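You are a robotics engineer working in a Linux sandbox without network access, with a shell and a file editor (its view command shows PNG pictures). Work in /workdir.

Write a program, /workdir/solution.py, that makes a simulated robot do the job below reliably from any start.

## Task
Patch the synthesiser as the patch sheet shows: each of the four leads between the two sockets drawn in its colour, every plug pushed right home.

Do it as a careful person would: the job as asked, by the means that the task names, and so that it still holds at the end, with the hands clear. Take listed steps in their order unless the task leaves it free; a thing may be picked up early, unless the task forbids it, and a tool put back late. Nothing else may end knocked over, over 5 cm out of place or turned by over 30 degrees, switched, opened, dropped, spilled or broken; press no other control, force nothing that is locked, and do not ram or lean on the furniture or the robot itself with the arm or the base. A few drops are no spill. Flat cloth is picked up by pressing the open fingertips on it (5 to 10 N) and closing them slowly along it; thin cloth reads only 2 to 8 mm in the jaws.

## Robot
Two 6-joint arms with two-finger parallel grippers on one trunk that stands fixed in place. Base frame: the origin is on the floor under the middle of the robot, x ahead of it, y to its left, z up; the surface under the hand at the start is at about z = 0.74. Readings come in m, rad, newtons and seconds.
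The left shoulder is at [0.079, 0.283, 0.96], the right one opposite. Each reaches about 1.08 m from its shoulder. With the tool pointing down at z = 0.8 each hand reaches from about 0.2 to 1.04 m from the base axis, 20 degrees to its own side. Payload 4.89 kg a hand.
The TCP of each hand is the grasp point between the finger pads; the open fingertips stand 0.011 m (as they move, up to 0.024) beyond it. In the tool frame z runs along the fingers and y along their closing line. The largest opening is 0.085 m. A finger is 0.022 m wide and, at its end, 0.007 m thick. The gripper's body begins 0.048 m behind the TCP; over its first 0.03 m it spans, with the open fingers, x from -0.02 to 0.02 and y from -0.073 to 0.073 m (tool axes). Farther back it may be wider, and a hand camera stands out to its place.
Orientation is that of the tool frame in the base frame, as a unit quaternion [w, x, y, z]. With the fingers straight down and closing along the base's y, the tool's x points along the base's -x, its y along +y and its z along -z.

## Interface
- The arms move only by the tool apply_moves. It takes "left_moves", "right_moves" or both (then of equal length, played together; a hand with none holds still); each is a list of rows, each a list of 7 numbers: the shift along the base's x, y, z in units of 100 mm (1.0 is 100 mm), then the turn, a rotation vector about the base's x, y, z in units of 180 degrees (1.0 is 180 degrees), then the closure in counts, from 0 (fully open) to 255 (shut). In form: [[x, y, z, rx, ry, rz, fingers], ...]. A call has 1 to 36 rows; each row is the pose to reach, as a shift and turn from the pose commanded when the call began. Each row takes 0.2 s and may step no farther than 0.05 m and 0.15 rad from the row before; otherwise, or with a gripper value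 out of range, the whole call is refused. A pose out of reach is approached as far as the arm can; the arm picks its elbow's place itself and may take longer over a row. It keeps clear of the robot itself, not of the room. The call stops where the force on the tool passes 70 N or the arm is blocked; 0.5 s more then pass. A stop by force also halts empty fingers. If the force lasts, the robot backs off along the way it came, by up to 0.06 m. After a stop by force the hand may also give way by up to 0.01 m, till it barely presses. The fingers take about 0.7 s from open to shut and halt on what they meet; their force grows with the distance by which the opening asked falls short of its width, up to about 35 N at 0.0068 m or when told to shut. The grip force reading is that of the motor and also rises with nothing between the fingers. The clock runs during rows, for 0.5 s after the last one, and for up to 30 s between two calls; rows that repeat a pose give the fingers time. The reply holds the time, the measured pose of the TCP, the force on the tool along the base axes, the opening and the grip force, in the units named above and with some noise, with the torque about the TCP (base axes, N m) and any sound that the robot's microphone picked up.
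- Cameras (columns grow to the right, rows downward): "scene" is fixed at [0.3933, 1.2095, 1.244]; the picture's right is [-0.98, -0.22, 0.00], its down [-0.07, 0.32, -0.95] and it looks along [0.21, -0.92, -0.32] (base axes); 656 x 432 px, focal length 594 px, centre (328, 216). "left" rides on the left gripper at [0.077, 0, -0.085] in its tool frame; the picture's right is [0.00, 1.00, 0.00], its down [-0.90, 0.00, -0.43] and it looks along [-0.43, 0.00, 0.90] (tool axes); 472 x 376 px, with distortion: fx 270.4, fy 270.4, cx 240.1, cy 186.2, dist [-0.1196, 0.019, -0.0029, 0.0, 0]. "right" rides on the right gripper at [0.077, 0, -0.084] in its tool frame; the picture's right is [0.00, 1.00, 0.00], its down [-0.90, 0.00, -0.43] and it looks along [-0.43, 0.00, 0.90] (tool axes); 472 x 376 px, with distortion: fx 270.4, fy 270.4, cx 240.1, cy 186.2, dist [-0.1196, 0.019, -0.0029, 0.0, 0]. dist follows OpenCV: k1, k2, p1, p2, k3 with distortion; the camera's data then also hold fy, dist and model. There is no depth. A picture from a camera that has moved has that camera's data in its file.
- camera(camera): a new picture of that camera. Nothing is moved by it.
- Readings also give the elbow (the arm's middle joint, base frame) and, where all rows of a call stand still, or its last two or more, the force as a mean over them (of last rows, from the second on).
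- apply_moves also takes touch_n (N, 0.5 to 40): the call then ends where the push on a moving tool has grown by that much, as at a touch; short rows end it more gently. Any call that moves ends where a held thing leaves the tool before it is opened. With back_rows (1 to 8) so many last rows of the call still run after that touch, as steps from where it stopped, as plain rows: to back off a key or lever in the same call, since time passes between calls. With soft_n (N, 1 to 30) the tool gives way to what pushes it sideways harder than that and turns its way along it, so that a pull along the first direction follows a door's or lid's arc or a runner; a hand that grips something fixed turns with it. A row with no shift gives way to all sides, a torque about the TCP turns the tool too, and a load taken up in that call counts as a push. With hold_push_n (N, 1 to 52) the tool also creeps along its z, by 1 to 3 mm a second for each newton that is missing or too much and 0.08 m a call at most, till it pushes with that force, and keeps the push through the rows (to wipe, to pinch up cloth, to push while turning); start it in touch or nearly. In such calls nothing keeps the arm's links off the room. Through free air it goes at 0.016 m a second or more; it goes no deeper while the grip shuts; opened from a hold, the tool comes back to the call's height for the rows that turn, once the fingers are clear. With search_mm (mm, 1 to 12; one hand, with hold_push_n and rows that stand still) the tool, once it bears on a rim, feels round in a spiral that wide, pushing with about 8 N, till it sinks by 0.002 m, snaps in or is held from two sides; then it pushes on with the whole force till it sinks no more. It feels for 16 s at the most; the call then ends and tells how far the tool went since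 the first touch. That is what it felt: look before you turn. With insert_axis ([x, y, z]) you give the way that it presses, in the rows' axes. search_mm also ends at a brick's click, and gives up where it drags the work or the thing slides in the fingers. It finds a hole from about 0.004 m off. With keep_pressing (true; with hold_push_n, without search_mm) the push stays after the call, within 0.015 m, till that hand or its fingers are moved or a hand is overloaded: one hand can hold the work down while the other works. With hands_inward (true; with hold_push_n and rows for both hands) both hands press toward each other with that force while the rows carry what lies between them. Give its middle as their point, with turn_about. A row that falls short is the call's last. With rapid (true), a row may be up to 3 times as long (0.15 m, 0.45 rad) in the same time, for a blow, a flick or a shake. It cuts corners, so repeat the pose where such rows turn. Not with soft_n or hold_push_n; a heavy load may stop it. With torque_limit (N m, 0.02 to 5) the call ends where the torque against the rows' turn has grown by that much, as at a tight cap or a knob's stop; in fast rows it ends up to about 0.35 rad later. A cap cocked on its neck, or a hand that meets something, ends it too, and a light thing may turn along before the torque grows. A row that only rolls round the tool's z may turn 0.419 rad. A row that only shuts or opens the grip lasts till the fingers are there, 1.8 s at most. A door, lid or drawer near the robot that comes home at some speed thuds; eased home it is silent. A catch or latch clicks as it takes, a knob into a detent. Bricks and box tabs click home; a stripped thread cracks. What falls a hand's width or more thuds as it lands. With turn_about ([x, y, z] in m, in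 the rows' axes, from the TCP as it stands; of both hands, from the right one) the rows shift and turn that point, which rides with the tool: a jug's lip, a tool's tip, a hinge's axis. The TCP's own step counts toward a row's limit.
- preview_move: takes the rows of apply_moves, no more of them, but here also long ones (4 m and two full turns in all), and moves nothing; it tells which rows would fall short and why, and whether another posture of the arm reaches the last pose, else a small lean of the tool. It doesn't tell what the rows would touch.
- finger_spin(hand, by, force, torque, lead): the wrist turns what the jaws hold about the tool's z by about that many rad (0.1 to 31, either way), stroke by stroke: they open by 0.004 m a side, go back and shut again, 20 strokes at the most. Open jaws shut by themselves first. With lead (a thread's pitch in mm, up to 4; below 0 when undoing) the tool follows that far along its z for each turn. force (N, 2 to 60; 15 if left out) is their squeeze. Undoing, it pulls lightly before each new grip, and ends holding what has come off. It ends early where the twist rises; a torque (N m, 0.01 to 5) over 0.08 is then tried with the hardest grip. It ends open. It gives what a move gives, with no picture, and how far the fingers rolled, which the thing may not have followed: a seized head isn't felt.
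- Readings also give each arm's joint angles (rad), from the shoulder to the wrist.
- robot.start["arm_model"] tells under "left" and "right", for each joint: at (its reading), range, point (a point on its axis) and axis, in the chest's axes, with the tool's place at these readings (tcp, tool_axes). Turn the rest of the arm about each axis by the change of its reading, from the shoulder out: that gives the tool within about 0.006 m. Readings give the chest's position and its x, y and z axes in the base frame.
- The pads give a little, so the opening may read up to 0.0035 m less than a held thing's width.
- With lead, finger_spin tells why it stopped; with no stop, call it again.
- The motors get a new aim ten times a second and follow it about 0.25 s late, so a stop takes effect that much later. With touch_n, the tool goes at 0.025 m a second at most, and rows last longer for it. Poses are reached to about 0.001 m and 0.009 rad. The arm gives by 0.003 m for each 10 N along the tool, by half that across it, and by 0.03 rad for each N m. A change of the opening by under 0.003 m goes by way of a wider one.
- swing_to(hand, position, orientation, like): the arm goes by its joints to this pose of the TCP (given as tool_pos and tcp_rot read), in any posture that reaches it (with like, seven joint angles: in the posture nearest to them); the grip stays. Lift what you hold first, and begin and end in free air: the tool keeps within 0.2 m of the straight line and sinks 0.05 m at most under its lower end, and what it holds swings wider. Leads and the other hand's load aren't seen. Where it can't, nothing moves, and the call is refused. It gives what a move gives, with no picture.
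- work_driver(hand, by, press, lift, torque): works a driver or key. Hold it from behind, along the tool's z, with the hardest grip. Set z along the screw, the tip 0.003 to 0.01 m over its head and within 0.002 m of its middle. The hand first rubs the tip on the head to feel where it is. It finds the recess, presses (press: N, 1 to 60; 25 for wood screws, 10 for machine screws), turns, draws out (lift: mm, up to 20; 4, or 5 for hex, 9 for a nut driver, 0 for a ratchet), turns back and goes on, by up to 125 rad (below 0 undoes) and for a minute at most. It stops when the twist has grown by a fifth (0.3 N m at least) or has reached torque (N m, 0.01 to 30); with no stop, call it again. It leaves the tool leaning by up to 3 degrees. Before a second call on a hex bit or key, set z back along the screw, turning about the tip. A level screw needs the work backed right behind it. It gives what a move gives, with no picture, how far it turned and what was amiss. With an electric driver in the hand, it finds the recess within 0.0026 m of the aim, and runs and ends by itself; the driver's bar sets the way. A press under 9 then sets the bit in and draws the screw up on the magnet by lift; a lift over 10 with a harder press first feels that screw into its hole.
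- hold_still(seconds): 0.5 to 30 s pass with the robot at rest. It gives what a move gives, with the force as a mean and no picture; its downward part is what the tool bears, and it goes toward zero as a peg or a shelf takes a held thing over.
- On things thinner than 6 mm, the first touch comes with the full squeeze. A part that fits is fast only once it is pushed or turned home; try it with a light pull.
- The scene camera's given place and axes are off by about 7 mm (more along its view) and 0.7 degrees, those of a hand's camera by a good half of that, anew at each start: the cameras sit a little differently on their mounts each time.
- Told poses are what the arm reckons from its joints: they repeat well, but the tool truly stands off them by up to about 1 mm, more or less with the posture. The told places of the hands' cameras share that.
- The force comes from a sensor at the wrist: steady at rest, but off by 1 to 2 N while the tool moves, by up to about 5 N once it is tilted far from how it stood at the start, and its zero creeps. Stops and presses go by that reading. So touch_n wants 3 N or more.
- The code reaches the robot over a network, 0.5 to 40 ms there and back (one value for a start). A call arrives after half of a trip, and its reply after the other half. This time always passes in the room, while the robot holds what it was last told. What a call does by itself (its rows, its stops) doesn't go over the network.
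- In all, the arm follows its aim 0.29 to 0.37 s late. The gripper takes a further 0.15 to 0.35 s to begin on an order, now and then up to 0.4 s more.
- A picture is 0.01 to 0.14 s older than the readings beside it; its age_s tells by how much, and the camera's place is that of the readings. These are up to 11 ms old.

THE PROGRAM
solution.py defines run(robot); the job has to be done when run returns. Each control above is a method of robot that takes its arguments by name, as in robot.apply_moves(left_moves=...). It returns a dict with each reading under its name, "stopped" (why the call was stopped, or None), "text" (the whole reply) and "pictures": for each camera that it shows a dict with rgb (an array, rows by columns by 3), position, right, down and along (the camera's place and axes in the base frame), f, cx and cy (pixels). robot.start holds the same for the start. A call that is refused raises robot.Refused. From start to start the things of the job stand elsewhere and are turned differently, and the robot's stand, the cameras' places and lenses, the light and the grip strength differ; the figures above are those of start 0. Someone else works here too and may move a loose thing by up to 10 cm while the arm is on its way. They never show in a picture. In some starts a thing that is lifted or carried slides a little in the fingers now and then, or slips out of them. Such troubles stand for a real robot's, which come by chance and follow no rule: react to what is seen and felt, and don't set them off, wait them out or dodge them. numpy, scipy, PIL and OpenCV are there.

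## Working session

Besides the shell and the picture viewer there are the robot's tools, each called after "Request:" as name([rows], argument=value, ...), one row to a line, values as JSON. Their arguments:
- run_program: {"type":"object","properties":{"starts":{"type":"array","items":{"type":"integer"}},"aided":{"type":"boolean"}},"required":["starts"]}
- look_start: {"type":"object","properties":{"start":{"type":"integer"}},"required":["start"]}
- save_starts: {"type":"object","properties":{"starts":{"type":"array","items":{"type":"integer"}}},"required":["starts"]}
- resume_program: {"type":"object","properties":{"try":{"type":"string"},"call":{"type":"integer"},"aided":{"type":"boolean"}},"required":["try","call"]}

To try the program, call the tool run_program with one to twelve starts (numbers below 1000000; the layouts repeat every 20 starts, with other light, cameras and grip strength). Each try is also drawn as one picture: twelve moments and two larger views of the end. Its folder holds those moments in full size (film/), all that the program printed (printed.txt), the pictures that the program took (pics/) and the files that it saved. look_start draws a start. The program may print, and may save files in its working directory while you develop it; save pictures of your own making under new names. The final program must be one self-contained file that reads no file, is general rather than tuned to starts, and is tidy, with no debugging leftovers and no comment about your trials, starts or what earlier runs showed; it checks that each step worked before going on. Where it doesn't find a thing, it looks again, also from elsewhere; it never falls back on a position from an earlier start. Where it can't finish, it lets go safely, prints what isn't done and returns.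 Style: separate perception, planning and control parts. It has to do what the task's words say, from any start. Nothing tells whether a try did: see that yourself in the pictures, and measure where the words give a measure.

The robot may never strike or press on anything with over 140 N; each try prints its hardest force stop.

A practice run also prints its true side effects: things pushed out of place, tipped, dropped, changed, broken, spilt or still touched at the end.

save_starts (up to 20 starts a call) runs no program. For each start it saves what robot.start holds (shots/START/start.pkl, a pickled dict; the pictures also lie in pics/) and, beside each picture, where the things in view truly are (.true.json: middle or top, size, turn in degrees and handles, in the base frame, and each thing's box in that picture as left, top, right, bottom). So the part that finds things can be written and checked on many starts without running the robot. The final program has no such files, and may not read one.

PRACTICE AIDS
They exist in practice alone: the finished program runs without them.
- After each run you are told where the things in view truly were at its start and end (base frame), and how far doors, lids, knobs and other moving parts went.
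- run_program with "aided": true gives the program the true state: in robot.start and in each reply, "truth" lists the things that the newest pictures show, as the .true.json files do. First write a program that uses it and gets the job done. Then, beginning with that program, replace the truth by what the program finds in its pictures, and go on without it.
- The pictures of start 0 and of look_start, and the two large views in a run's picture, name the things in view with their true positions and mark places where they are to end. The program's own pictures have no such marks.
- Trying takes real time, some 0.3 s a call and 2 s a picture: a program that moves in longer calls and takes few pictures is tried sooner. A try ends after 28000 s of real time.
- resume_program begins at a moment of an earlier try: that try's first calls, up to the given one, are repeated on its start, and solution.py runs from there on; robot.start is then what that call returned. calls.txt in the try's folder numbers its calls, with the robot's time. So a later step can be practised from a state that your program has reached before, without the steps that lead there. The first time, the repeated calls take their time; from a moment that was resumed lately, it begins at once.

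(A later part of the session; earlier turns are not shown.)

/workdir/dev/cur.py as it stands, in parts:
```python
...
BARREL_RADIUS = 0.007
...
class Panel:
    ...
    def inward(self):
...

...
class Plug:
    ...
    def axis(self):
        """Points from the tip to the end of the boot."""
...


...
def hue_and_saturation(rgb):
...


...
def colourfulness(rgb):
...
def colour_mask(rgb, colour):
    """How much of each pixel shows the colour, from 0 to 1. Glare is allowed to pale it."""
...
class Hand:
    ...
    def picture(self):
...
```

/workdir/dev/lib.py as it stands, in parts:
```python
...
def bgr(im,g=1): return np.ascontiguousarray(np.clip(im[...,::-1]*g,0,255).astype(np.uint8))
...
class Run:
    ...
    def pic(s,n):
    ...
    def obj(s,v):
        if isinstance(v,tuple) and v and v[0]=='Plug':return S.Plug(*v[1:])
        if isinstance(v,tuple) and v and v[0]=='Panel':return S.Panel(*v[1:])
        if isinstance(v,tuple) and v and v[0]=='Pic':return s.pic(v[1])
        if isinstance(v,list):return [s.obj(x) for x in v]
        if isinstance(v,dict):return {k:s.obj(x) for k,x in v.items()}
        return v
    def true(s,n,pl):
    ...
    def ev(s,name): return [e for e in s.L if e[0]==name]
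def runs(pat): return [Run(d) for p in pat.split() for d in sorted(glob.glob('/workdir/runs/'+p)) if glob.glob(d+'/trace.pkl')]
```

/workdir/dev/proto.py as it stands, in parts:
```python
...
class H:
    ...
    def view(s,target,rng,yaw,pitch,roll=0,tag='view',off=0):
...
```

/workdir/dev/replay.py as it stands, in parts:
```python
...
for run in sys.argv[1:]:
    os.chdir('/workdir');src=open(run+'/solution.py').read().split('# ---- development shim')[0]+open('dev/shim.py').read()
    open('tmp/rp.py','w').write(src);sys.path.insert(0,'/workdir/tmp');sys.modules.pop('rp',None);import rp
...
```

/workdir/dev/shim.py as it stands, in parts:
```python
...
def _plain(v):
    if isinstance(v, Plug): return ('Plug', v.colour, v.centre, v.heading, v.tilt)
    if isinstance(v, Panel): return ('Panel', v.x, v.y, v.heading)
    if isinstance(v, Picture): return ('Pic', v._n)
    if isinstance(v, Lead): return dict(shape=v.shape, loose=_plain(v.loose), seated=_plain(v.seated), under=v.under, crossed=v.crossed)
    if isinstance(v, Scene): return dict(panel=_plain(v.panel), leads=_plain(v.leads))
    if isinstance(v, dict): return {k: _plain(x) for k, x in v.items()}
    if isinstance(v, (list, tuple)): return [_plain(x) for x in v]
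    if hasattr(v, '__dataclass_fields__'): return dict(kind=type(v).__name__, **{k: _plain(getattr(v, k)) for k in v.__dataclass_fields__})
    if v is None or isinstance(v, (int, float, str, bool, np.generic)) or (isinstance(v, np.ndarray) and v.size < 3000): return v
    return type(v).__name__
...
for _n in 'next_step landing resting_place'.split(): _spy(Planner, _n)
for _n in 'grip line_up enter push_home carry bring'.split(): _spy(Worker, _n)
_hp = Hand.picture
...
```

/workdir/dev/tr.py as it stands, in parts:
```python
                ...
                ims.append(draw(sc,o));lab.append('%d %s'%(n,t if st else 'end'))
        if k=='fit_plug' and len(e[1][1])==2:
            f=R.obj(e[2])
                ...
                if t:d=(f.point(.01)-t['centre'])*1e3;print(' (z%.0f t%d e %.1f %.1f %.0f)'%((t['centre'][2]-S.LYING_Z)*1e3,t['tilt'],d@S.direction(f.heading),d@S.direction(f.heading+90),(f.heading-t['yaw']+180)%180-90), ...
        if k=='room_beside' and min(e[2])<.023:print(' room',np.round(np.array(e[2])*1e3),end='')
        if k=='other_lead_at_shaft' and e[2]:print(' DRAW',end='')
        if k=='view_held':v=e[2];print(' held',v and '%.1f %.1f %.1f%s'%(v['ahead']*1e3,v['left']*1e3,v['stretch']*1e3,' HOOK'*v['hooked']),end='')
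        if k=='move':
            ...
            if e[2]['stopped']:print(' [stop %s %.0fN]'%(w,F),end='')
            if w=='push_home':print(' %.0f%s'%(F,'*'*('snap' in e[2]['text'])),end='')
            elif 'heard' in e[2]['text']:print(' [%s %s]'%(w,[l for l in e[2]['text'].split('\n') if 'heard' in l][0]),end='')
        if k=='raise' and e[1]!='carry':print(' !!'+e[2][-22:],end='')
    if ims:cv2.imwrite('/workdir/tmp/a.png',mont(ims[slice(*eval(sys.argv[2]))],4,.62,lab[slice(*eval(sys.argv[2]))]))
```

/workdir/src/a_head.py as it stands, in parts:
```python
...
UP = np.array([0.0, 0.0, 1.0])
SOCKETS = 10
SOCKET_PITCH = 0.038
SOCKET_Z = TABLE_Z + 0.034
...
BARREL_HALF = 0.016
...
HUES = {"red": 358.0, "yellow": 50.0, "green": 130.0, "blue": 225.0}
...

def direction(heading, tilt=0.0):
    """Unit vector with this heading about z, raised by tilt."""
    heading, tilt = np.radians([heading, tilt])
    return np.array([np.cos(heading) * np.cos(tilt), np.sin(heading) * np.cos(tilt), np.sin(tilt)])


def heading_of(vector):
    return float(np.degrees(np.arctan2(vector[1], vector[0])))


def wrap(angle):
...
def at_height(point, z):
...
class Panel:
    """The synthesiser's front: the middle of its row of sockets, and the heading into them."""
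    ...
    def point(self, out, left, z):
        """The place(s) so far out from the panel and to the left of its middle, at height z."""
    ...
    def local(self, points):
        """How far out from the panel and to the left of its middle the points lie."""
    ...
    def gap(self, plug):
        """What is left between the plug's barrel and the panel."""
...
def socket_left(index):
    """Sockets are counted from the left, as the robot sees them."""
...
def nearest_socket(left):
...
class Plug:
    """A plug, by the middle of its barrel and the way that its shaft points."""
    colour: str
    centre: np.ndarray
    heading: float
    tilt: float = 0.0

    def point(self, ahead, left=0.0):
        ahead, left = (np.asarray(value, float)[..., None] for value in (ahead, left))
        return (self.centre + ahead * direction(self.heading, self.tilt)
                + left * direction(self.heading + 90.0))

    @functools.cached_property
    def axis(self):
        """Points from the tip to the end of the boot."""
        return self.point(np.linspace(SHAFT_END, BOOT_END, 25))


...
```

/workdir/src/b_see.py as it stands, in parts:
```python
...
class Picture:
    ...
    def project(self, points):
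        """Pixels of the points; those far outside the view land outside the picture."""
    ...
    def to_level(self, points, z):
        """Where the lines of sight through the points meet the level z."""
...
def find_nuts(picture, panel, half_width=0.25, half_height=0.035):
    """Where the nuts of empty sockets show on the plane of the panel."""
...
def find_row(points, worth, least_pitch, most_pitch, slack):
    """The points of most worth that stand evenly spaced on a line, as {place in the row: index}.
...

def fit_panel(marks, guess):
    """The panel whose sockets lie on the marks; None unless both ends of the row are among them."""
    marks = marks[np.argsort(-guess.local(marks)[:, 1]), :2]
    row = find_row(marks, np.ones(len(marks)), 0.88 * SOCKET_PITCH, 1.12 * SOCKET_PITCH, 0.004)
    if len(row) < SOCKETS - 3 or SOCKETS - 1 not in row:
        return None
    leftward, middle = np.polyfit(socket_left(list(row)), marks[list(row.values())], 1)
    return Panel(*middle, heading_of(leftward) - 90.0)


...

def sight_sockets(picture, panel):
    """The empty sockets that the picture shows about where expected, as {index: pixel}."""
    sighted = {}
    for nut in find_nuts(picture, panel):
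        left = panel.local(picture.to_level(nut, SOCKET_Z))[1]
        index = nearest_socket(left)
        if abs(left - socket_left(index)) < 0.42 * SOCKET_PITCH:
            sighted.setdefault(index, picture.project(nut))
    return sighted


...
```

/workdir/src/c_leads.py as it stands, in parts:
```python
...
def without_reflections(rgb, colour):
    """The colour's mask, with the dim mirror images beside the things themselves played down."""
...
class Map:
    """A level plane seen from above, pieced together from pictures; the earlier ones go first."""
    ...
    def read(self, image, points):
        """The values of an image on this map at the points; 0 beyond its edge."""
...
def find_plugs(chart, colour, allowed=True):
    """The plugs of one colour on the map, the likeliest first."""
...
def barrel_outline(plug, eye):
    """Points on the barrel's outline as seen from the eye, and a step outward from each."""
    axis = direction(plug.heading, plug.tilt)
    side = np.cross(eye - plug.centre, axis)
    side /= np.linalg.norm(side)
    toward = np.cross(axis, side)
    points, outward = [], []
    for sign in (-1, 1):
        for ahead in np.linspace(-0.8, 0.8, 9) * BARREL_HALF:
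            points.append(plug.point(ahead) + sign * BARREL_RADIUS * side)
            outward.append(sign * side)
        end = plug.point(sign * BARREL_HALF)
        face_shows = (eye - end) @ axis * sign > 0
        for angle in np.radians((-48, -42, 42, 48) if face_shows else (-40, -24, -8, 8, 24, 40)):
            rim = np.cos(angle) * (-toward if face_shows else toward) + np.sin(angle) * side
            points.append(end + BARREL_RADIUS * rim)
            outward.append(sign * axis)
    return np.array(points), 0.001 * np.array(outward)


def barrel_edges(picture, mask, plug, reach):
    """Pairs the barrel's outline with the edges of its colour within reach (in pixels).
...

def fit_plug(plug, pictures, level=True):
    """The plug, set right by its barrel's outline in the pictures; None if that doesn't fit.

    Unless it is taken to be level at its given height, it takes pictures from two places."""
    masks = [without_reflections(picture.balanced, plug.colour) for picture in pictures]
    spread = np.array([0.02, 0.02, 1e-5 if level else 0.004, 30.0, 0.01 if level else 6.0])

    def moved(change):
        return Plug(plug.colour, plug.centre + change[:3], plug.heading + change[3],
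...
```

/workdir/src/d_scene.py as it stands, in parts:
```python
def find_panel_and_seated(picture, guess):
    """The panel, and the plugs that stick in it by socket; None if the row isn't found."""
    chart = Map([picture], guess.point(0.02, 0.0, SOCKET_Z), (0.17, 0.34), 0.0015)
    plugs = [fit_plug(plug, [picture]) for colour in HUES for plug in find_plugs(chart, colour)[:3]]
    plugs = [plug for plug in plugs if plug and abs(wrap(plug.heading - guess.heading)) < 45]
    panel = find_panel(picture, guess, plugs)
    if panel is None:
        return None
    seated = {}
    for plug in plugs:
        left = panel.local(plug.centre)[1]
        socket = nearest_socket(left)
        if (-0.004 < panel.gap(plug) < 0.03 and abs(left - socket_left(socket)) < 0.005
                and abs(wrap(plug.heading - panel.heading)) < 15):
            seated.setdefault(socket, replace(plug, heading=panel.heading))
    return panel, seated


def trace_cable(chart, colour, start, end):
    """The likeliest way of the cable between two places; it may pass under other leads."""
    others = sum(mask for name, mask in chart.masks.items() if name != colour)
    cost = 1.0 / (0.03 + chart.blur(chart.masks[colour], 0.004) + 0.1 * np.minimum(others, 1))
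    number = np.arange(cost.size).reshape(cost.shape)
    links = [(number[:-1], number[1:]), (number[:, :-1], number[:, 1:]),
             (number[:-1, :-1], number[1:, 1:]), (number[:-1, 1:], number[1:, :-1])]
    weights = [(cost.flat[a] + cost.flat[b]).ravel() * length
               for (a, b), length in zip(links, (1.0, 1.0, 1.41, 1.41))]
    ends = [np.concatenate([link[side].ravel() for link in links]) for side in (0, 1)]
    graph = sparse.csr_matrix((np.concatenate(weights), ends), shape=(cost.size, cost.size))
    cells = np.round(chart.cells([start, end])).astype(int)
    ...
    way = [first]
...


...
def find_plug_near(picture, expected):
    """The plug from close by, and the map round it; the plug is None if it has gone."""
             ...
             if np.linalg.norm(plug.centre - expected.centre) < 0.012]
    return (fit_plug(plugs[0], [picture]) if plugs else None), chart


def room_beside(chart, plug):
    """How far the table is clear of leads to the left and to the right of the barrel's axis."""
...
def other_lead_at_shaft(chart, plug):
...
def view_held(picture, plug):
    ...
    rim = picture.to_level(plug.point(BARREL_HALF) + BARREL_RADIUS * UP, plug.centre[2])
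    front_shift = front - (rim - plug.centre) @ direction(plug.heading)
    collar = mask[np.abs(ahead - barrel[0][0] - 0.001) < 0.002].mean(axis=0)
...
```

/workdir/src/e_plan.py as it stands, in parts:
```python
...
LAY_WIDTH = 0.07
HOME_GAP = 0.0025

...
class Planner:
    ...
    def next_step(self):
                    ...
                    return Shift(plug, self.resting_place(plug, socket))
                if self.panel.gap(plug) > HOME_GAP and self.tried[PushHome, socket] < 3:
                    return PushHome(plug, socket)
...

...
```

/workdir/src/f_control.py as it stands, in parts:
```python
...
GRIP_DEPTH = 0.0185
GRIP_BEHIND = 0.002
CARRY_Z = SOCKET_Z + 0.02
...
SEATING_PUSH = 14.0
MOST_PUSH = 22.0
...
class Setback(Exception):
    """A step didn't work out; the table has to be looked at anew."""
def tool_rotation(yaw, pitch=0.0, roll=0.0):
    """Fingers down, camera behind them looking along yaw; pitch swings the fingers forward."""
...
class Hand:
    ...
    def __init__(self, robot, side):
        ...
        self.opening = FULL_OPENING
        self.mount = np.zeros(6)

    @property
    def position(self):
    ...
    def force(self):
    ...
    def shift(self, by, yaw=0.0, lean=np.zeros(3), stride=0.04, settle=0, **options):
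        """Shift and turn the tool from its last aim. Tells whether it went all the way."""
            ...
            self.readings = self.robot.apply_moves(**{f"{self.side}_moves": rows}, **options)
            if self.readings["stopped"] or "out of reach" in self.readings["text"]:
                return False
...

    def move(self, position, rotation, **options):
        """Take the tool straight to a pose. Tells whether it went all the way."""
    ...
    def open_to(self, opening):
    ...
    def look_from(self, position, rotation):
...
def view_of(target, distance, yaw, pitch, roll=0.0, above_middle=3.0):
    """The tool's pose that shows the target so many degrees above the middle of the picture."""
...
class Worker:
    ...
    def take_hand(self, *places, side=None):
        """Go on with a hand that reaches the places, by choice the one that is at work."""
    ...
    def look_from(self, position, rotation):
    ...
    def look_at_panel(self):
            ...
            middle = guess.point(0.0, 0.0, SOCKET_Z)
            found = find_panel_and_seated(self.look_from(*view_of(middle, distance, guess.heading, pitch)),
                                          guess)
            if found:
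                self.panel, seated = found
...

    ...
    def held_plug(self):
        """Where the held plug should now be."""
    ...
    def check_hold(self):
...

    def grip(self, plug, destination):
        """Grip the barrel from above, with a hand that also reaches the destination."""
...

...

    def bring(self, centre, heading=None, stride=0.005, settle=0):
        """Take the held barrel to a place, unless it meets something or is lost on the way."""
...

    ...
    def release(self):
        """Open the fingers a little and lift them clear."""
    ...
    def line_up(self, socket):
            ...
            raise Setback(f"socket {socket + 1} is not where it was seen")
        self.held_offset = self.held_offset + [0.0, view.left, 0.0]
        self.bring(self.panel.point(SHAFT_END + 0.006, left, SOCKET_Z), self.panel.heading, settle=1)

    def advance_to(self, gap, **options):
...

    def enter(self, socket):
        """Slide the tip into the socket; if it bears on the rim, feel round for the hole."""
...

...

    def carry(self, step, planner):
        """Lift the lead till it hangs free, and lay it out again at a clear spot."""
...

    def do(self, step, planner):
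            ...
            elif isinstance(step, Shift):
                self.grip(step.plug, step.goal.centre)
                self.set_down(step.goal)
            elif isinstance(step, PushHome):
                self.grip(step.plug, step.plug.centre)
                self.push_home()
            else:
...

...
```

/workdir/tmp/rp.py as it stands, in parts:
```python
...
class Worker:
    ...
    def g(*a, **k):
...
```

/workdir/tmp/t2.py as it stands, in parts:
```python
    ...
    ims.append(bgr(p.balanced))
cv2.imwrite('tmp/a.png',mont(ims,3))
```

```bash
cd /workdir && cp -r src dev/src_v1 && python - <<'E'
import re
def sub(f,a,b):
    s=open(f).read();assert s.count(a)==1,(f,a,s.count(a));open(f,'w').write(s.replace(a,b))
def between(f,a,b,new):
    s=open(f).read();i=s.index(a);j=s.index(b,i) if b else len(s);open(f,'w').write(s[:i]+new+s[j:])
open('dev/ed.py','w').write('''def sub(f,a,b):
    f='/workdir/'+f;s=open(f).read();assert s.count(a)==1,(f,a,s.count(a));open(f,'w').write(s.replace(a,b))
def between(f,a,b,new):
    f='/workdir/'+f;s=open(f).read();i=s.index(a);j=s.index(b,i+1) if b else len(s);open(f,'w').write(s[:i]+new+s[j:])
''')
between('src/c_leads.py','def fit_plug(',None,'''def fit_plug(plug, picture):
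    """The plug, set right by its barrel's outline in the picture; None if that doesn't fit."""
    mask = without_reflections(picture.balanced, plug.colour)
    spread = np.array([0.02, 0.02, 30.0])

    def moved(change):
        return Plug(plug.colour, plug.centre + at_height(change, 0.0), plug.heading + change[2])

    def errors(change, body, edges, normals):
        trial = moved(change)
        pixels = picture.project(trial.point(body[:, 0], body[:, 1]) + body[:, 2:] * UP)
        return np.concatenate([change / spread, ((pixels - edges) * normals).sum(axis=1) / 0.5])

    change = np.zeros(3)
    for slack in (0.005, 0.003, 0.002):
        now = moved(change)
        reach = max(2.5, slack * picture.focal[0] / np.linalg.norm(now.centre - picture.position))
        points, edges, normals = barrel_edges(picture, mask, now, reach)
        body = Rotation.from_euler("z", -now.heading, degrees=True).apply(points - now.centre)
        fit = least_squares(errors, change, loss="cauchy", x_scale=spread, args=(body, edges, normals))
        change = fit.x
    return moved(change) if np.sum(np.abs(fit.fun[3:]) < 3.0) >= 14 else None


''')
sub('src/c_leads.py','direction(plug.heading, plug.tilt)','direction(plug.heading)')
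between('src/a_head.py','def direction(','def heading_of','''def direction(heading):
    return np.array([np.cos(np.radians(heading)), np.sin(np.radians(heading)), 0.0])


''')
sub('src/a_head.py','    tilt: float = 0.0\n','')
sub('src/a_head.py','''        return (self.centre + ahead * direction(self.heading, self.tilt)
                + left * direction(self.heading + 90.0))''','''        return self.centre + ahead * direction(self.heading) + left * direction(self.heading + 90.0)''')
between('src/b_see.py','def fit_panel(','def sight_sockets','''def fit_panel(marks, guess, known):
    """The panel whose sockets lie on the marks, or None.

    Both ends of the row have to be among them, unless they agree with the panel as last known."""
    marks = marks[np.argsort(-guess.local(marks)[:, 1]), :2]
    row = find_row(marks, np.ones(len(marks)), 0.88 * SOCKET_PITCH, 1.12 * SOCKET_PITCH, 0.004)
    if len(row) < SOCKETS - 3:
        return None
    for first in range(SOCKETS - max(row)):
        leftward, middle = np.polyfit(socket_left(first + np.array(list(row))), marks[list(row.values())], 1)
        panel = Panel(*middle, heading_of(leftward) - 90.0)
        if max(row) == SOCKETS - 1 or (known and np.linalg.norm(known.local(middle)) < 0.008):
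            return panel
    return None


def find_panel(picture, guess, plugs=(), known=None):
    """Look for the row of sockets near a guess. plugs may stand for the sockets that they hide."""
    fronts = np.reshape([plug.point(BARREL_HALF) for plug in plugs], (-1, 3))
    for out in (0.0, 0.05, -0.05, 0.1, -0.1):
        plane = Panel(*guess.point(out, 0.0, 0.0)[:2], guess.heading)
        nuts = find_nuts(picture, plane, half_width=0.4, half_height=0.06)
        panel = fit_panel(np.vstack([picture.to_level(nuts, SOCKET_Z), fronts]), plane, known)
        if panel:
            return panel
    return None


''')
between('src/d_scene.py','def find_panel_and_seated(','def trace_cable','''def find_panel_and_seated(picture, guess, known):
    """The panel, and the plugs that stick in it by socket; None if the row isn't found."""
    chart = Map([picture], guess.point(0.02, 0.0, SOCKET_Z), (0.17, 0.34), 0.0015)
    plugs = [fit_plug(plug, picture) or plug for colour in HUES for plug in find_plugs(chart, colour)[:4]
             if abs(wrap(plug.heading - guess.heading)) < 45]
    panel = find_panel(picture, guess, plugs, known)
    if panel is None:
        return None
    seated = {}
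    for plug in plugs:
        left = panel.local(plug.centre)[1]
        socket = nearest_socket(left)
        if (-0.009 < panel.gap(plug) < 0.03 and abs(left - socket_left(socket)) < 0.006
                and abs(wrap(plug.heading - panel.heading)) < 18):
            seated.setdefault(socket, replace(plug, heading=panel.heading))
    return panel, seated


''')
sub('src/d_scene.py','fit_plug(plugs[0], [picture])','fit_plug(plugs[0], picture)')
sub('dev/lib.py',"return S.Plug(*v[1:])","return S.Plug(*v[1:4])")
sub('dev/shim.py',", v.heading, v.tilt)",", v.heading)")
E
cat > tmp/t7.py <<'E'
import sys;sys.path.insert(0,'/workdir/dev')
from lib import *
for R in runs(sys.argv[1]):
    print(R.name)
    for e in R.ev('find_panel_and_seated'):
        n=e[1][0][1];p=R.pic(n);g=R.obj(e[1][1])
        r=S.find_panel_and_seated(p,g,g)
        print(n,r and ('%.1f %.1f %.1f'%(r[0].x*1e3,r[0].y*1e3,r[0].heading),' '.join('%s%d:%.1f'%(q.colour[0],s,r[0].gap(q)*1e3) for s,q in sorted(r[1].items()))))
E
python tmp/t7.py '008_*'
```

```text
008_start104
9 ('755.5 55.0 1.6', '')
15 ('754.0 55.2 1.6', '')
21 ('754.0 55.0 1.5', '')
27 ('754.1 55.1 1.6', 'g9:-0.2')
33 ('754.0 54.8 1.6', 'g7:-4.8 g9:-0.4')
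37 ('755.6 54.8 1.7', 'g7:-0.3 g9:-0.3')
43 ('754.1 55.2 1.6', 'r2:-0.6 g7:-0.1 g9:-0.3')
49 ('754.1 54.8 1.6', 'r2:-0.6 r4:-0.3 g7:-0.2 g9:-0.1')
55 ('754.2 55.1 1.6', 'r2:-0.4 r4:-0.4 g7:-0.1 g9:-0.1')
61 ('754.1 55.2 1.5', 'y0:-0.3 r2:-0.1 r4:-0.2 g7:-0.2 g9:-0.2')
67 ('754.2 54.9 1.5', 'y0:-0.3 r2:-0.1 r4:-0.0 y5:-0.1 g7:-0.2 g9:-0.2')
73 ('754.3 55.0 1.5', 'y0:-0.1 r2:-0.5 r4:-0.1 y5:0.0 g7:0.2 b8:-0.2 g9:-0.1')
79 ('754.3 55.2 1.5', 'y0:-0.1 r2:-0.5 r4:-0.4 y5:-0.3 b6:1.7 g7:-0.4 b8:-0.3 g9:-0.2')
008_start2
9 ('756.9 -112.4 0.0', '')
15 ('756.7 -112.5 0.0', '')
21 ('756.6 -112.4 0.1', 'g9:-0.3')
27 ('756.4 -112.1 0.1', 'g7:-0.4 g9:-0.2')
32 ('756.6 -112.3 0.2', 'g7:-0.4 g9:-0.3')
37 ('756.9 -112.5 0.4', 'g7:0.5 g9:-2.8')
43 ('756.6 -112.5 0.1', 'g7:-0.3 g9:-0.3')
49 ('756.8 -112.5 0.2', 'g7:-0.9 g9:-0.2')
55 ('756.9 -112.3 0.1', 'g7:-0.4 g9:-0.3')
61 ('756.7 -112.6 0.1', 'g7:-0.3 g9:-0.3')
67 ('756.7 -112.1 -0.0', 'y0:-0.9 g7:-0.5 g9:-0.5')
73 ('756.6 -112.4 0.1', 'y5:-0.4 g7:-0.4 g9:-0.1')
74 ('756.8 -112.2 0.2', 'y0:0.3 y5:-0.6 g7:0.1 g9:0.0')
80 ('757.5 -111.8 0.0', 'y0:-1.1 y5:-0.5 g7:-0.0 b8:-0.2 g9:-0.3')
86 ('757.2 -112.5 0.1', 'y0:-0.6 y5:-0.2 b6:4.9 g7:-0.3 b8:-0.4 g9:0.3')
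87 ('757.3 -112.3 0.2', 'y0:0.1 y5:-0.6 b6:4.9 g7:0.2 b8:-0.0 g9:0.1')
92 ('757.3 -112.3 0.1', 'y0:-0.6 y5:-0.0 b6:-0.3 g7:-0.1 b8:-0.0 g9:0.0')
98 ('757.4 -112.0 0.1', 'y0:-0.7 y5:-0.1 b6:-0.6 g7:-0.0 b8:-0.0 g9:0.0')
104 ('757.6 -112.0 0.0', 'y0:-0.7 r2:-0.6 y5:0.1 b6:-0.3 g7:-0.1 b8:-0.1 g9:-0.1')
110 ('757.3 -112.1 0.0', 'y0:-0.6 r2:-0.4 r4:0.1 y5:0.1 b6:0.0 g7:-0.0 b8:0.1 g9:-0.3')
```

```bash
cd /workdir && cat > tmp/t8.py <<'E'
import sys;sys.path.insert(0,'/workdir/dev')
from lib import *
R=Run('008_start2');ims=[]
for e in R.ev('find_panel_and_seated'):
    n=e[1][0][1]
    if n not in(73,86,110):continue
    p=R.pic(n);g=R.obj(e[1][1])
    ch=S.Map([p],g.point(.02,0,S.SOCKET_Z),(.17,.34),.0015)
    for q in S.find_plugs(ch,'yellow'):
        f=S.fit_plug(q,p);print(n,g.local(q.centre),q.heading,f and (g.local(f.centre),f.heading))
    u=p.project(g.socket(0)).astype(int)
    ims.append(cv2.resize(bgr(p.rgb[u[1]-30:u[1]+60,max(u[0]-60,0):u[0]+40]),(400,360),interpolation=cv2.INTER_CUBIC))
    ims.append(cv2.resize(bgr(S.colour_mask(p.balanced,'yellow')[u[1]-30:u[1]+60,max(u[0]-60,0):u[0]+40,None].repeat(3,2),255),(400,360)))
cv2.imwrite('tmp/a.png',np.vstack([np.hstack(ims[::2]),np.hstack(ims[1::2])]))
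E
python tmp/t8.py
```

```text
73 [ 0.013 -0.019] 0.0 (array([ 0.0157, -0.0194]), np.float64(0.19136239583011436))
73 [0.0146 0.167 ] 0.0 (array([0.0184, 0.1647]), np.float64(2.937664228499087))
73 [-0.0109  0.173 ] 0.0 (array([-0.0114,  0.1706]), np.float64(-3.9759213254528674))
86 [ 0.0145 -0.019 ] 0.0 (array([ 0.0161, -0.0191]), np.float64(-0.9188852216663601))
86 [0.0159 0.167 ] 0.0 None
86 [-0.0096  0.173 ] 0.0 (array([-0.0131,  0.1706]), np.float64(-3.832317759965233))
110 [0.0144 0.167 ] 0.0 (array([0.0157, 0.1712]), np.float64(1.9562525633840806))
110 [ 0.0145 -0.019 ] 0.0 (array([ 0.0165, -0.0193]), np.float64(-0.28603117672257644))
110 [-0.0111  0.173 ] 0.0 (array([-0.0134,  0.1707]), np.float64(-1.6268065887240464))
```

View /workdir/tmp/a.png

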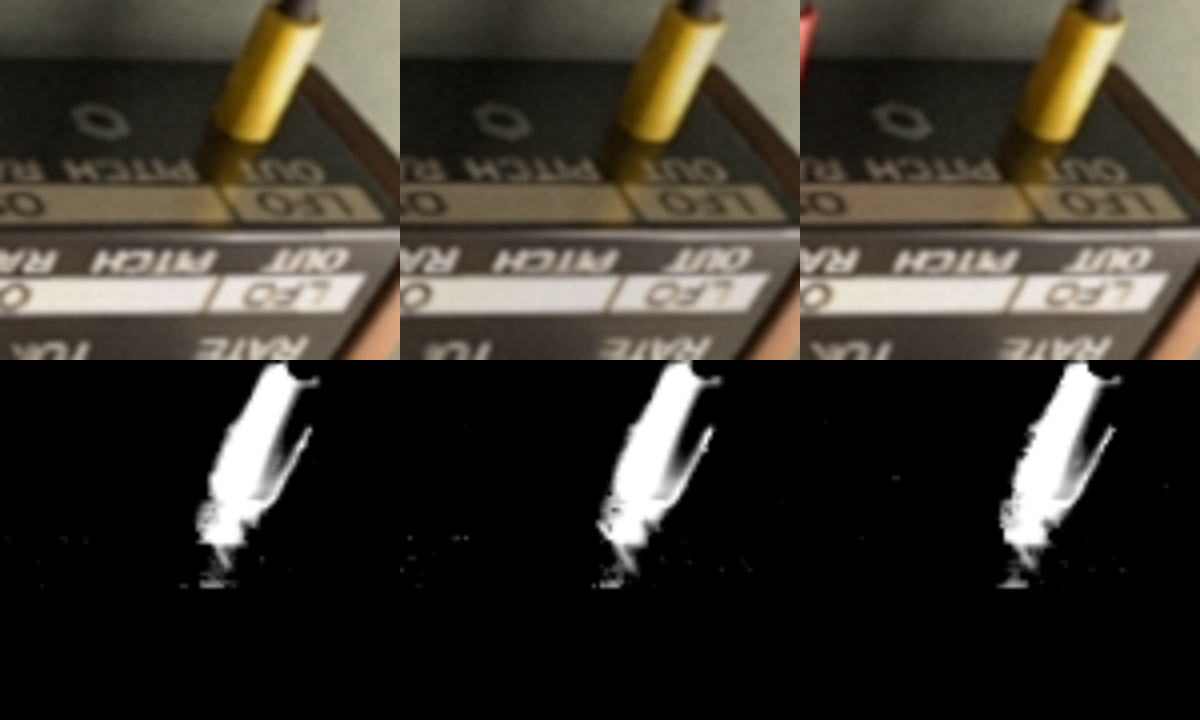

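```bash
cd /workdir && cat > tmp/t8.py <<'E'
import sys;sys.path.insert(0,'/workdir/dev')
from lib import *
R=Run('008_start2')
e=[e for e in R.ev('find_panel_and_seated') if e[1][0][1]==73][0]
p=R.pic(73);g=R.obj(e[1][1])
u=p.project(g.point(.016,S.socket_left(0),S.SOCKET_Z)).astype(int)
row=p.balanced[u[1]:u[1]+1,u[0]-10:u[0]+12]
print(row[0].T.round());print(S.colourfulness(row).round(2));print(S.hue_and_saturation(row)[0].round());print(S.colour_mask(row,'yellow').round(2))
print(p.rgb[u[1],u[0]-10:u[0]+12].T)
E
python tmp/t8.py
```

```text
[[ 33.  45.  65.  79.  86.  88.  90.  94. 109. 133. 164. 193. 213. 228. 237. 240. 240. 237. 222. 174. 102.  63.]
 [ 29.  36.  52.  61.  64.  64.  64.  68.  82. 100. 128. 156. 179. 202. 221. 233. 239. 238. 221. 168.  91.  51.]
 [ 20.  18.  20.  15.   9.   4.   0.   0.   4.  10.  27.  48.  72. 115. 162. 205. 229. 230. 205. 143.  59.  25.]]
[[0.28 0.48 0.58 0.7  0.79 0.84 0.88 0.89 0.87 0.85 0.78 0.71 0.63 0.47 0.3  0.14 0.04 0.03 0.07 0.17 0.37 0.5 ]]
[[41. 41. 42. 43. 43. 43. 43. 44. 44. 44. 44. 45. 46. 46. 47. 48. 56. 69. 55. 48. 45. 41.]]
[[0.23 0.67 0.91 1.   1.   1.   1.   1.   1.   1.   1.   1.   1.   0.66 0.34 0.04 0.   0.   0.   0.   0.43 0.73]]
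[[ 33.  45.  65.  79.  86.  88.  90.  94. 109. 133. 164. 193. 213. 228. 237. 240. 240. 237. 222. 174. 102.  63.]
 [ 28.  35.  50.  59.  62.  62.  62.  66.  79.  97. 124. 151. 173. 195. 213. 225. 231. 230. 213. 162.  88.  49.]
 [ 16.  14.  16.  12.   7.   3.   0.   0.   3.   8.  21.  38.  57.  91. 128. 162. 181. 182. 162. 113.  47.  20.]]
```

```bash
cd /workdir && python - <<'E'
import sys;sys.path.insert(0,'dev')
from ed import *
between('src/d_scene.py','def find_panel_and_seated(','def trace_cable','''def find_panel_and_seated(picture, guess, known):
    """The panel, and the plugs that stick in it by socket; None if the row isn't found."""
    chart = Map([picture], guess.point(0.02, 0.0, SOCKET_Z), (0.17, 0.34), 0.0015)
    rough = [plug for colour in HUES for plug in find_plugs(chart, colour)[:4]
             if abs(wrap(plug.heading - guess.heading)) < 45]
    fitted = [fit_plug(plug, picture) for plug in rough]
    panel = find_panel(picture, guess, fitted, known)
    if panel is None:
        return None
    seated = {}
    for plugs, slack in ((fitted, 0.003), (rough, 0.008)):
        for plug in plugs:
            out, left = panel.local(plug.centre)
            socket = nearest_socket(left)
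            if (-0.009 < panel.gap(plug) < 0.03 and abs(left - socket_left(socket)) < slack
                    and abs(wrap(plug.heading - panel.heading)) < 18):
                seated.setdefault(socket, panel.plug(plug.colour, out, socket_left(socket), SOCKET_Z))
    return panel, seated


''')
sub('src/c_leads.py','''in the picture; None if that doesn't fit."""''','''in the picture if that outline is clear."""''')
sub('src/c_leads.py','>= 14 else None','>= 14 else plug')
sub('src/e_plan.py','HOME_GAP = 0.0025','HOME_GAP = 0.0012')
sub('src/e_plan.py','self.tried[PushHome, socket] < 3','self.tried[PushHome, socket] < 2')
sub('src/f_control.py','''            found = find_panel_and_seated(self.look_from(*view_of(middle, distance, guess.heading, pitch)),
                                          guess)
''','''            picture = self.look_from(*view_of(middle, distance, guess.heading, pitch))
            found = find_panel_and_seated(picture, guess, self.panel)
''')
sub('src/f_control.py','''        self.mount = np.zeros(6)
''','''        self.mount = np.zeros(6)
        self.heard_snap = False
''')
sub('src/f_control.py','''            if self.readings["stopped"] or "out''','''            self.heard_snap |= "snap" in self.readings["text"]
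            if self.readings["stopped"] or "out''')
between('src/f_control.py','    def grip(','    def bring(','''    def close_on(self, plug, press=0.0):
        """Shut the fingers on the barrel. Pressed on the table in a light grip, it comes level."""
        hand = self.hand
        if press:
            hand.open_to(2 * BARREL_RADIUS - 0.0015)
            hand.shift(-press * UP, stride=0.0012, settle=1)
        self.held = plug
        self.held_offset = hand.rotation.inv().apply(plug.centre - hand.position) * [1, 0, 1]
        hand.heard_snap = False
        hand.open_to(0.0)
        if press:
            hand.shift(press * UP)
        self.check_hold()

    def reach_down(self, plug, left, right):
        """Bring the fingers down beside the barrel, so far to the left and right of its axis."""
        hand = self.hand
        hand.opening = left + right
        place = plug.point(-GRIP_BEHIND, (left - right) / 2) + GRIP_DEPTH * UP
        rotation = tool_rotation(plug.heading)
        hand.move(place + 0.035 * UP, rotation, stride=0.025, settle=2)
        if not hand.move(place, rotation, stride=0.003, touch_n=4):
            hand.shift(0.0003 * max(hand.force[2], 0.0) * UP)
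        if np.linalg.norm(hand.position - place) > 0.006:
            raise Setback(f"the fingers could not get down beside the {plug.colour} plug")

    def grip_seated(self, plug, destination):
        """Grip a plug that sticks in a socket, with a hand that also reaches the destination."""
        over = plug.centre + 0.12 * UP
        self.take_hand(over, destination)
        self.hand.opening = 0.026
        self.hand.move(over, tool_rotation(plug.heading))
        self.reach_down(plug, 0.013, 0.013)
        self.close_on(plug)

    def pick_up(self, plug, destination):
        """Grip a loose plug and lift it, first drawing its shaft out from under any cable."""
        over = plug.point(0.05) + 0.125 * UP
        self.take_hand(over, destination)
        self.hand.opening = 0.04
        found, chart = find_plug_near(self.hand.look_from(over, tool_rotation(plug.heading)), plug)
        if not found:
            raise Setback(f"the {plug.colour} plug is not where it was seen")
        self.reach_down(found, *np.clip(np.array(room_beside(chart, found)) - 0.009, 0.009, 0.014))
        self.close_on(found, press=0.0035)
        if other_lead_at_shaft(chart, found):
            self.bring(self.held_plug.point(-0.036) + 0.001 * UP)
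        self.bring(at_height(self.held_plug.centre, CARRY_Z))

''')
sub('src/f_control.py','[0.0, view.left, 0.0]','[0.0, np.clip(view.left, -0.0006, 0.0006), 0.0]')
between('src/f_control.py','    def enter(','    def carry(','''    def regrip(self):
        """Let the socket set the plug straight, and take it anew."""
        out, left = self.panel.local(self.held_plug.centre)
        plug = self.panel.plug(self.held.colour, max(out, BARREL_HALF), left, SOCKET_Z)
        self.ease_off()
        self.hand.open_to(2 * BARREL_RADIUS + 0.008)
        self.hand.move(plug.point(-GRIP_BEHIND) + GRIP_DEPTH * UP, tool_rotation(plug.heading), settle=1)
        self.close_on(plug)

    def enter(self, socket):
        """Slide the tip into the socket; if it bears on the rim, feel round for the hole."""
        if self.advance_to(0.017, stride=0.0015, settle=2, touch_n=8):
            return
        self.hand.shift(np.zeros(3), settle=3, hold_push_n=12, search_mm=6,
                        insert_axis=self.panel.inward.tolist())
        self.check_hold()
        if self.panel.gap(self.held_plug) > 0.022:
            raise Setback(f"the {self.held.colour} plug did not go into socket {socket + 1}")
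        if not self.hand.heard_snap:
            self.regrip()

    def push(self):
        return -self.hand.force @ self.panel.inward

    def ease_off(self):
        self.hand.shift(-0.0002 * self.push() * self.panel.inward)

    def push_to_stop(self):
        """Push in small steps till the plug bears on its stop. Tells whether it snapped in."""
        self.advance_to(min(0.001, self.panel.gap(self.held_plug)), stride=0.0015, settle=2, touch_n=16)
        for _ in range(25):
            gap = self.panel.gap(self.held_plug)
            if self.push() > (SEATING_PUSH if self.hand.heard_snap or gap < 0.001 else MOST_PUSH) or gap < -0.005:
                break
            self.hand.shift(0.001 * self.panel.inward, settle=2)
        return self.hand.heard_snap

    def push_home(self, tries=2):
        """Push the plug right home and let go; if no snap is heard, push again with a new grip."""
        while not self.push_to_stop() and (tries := tries - 1):
            self.regrip()
        self.ease_off()
        self.release()

''')
sub('src/f_control.py','self.grip(step.plug, step.goal.centre)','self.grip_seated(step.plug, step.goal.centre)')
sub('src/f_control.py','''self.grip(step.plug, step.plug.centre)
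                self.push_home()''','''self.grip_seated(step.plug, step.plug.centre)
                self.push_home(tries=1)''')
sub('dev/shim.py',"'grip line_up enter push_home carry bring'","'pick_up grip_seated line_up enter regrip push_home carry bring'")
between('dev/tr.py',"        if k=='fit_plug'","        if k=='room_beside'",'''        if k=='find_plug_near':
            f=R.obj(e[2][0])
            if f:
                t=R.true(e[1][0][1],f)
                if t:d=(f.point(.01)-t['centre'])*1e3;print(' (z%.0f t%d e %.1f %.1f %.0f)'%((t['centre'][2]-S.LYING_Z)*1e3,t['tilt'],d@S.direction(f.heading),d@S.direction(f.heading+90),(f.heading-t['yaw']+180)%180-90),end='')
        if k=='regrip':print(' REGRIP',end='')
''')
sub('dev/tr.py',"if w=='push_home':print(' %.0f%s'%(F,'*'*('snap' in e[2]['text'])),end='')","if w=='push_to_stop':print((' %.0f'%F)*int(F>13)+'*'*('snap' in e[2]['text']),end='')")
sub('dev/tr.py',"' HOOK'*v['hooked']),end='')","' HOOK'*v['hooked']),end='');f=R.obj(e[1][1]);t=R.true(e[1][0][1],f);t and print(' (z%.1f t%d)'%((t['centre'][2]-f.centre[2])*1e3,t['tilt']),end='')")
sub('dev/tr.py',"e[1]!='carry'","e[1] not in('carry','bring')")
E
python tmp/t7.py 008_start2 | sed -n '13,16p'; sh dev/build.sh shim
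```

```text
73 ('756.6 -112.4 0.1', 'y0:-1.9 y5:-0.4 g7:-0.4 g9:-0.1')
74 ('756.8 -112.2 0.2', 'y0:-0.4 y5:-0.6 g7:0.1 g9:0.0')
80 ('757.5 -111.8 0.0', 'y0:-1.1 y5:-0.5 g7:-0.0 b8:-0.2 g9:-0.3')
86 ('757.2 -112.5 0.1', 'y0:-0.6 y5:-0.2 b6:4.9 g7:-0.3 b8:-0.4 g9:0.3')
```

```bash
cd /workdir && python - <<'E'
import sys;sys.path.insert(0,'/workdir/dev')
from lib import *
R=Run('008_start2');D={}
for e in R.ev('move'):
    s=list(e[1])[0][:-6];D.setdefault(e[1][s+'_moves'][-1][6],[]).append(e[2][s+'_width'])
for k in sorted(D):print(k,round(85*(1-k/255),1),np.round(np.percentile(D[k],[5,50,95])*1e3,1))
E
```

```text
0 85.0 [84.7 85.1 85.1]
135 40.0 [39.6 40.  40.3]
171 28.0 [27.8 28.1 28.5]
189 22.0 [22.6 22.6 22.6]
190 21.7 [21.1 21.5 21.5]
193 20.7 [20.4 20.4 20.4]
196 19.7 [19.6 19.6 19.6]
231 8.0 [8.1 8.1 8.1]
255 0.0 [11.5 13.7 14.1]
```

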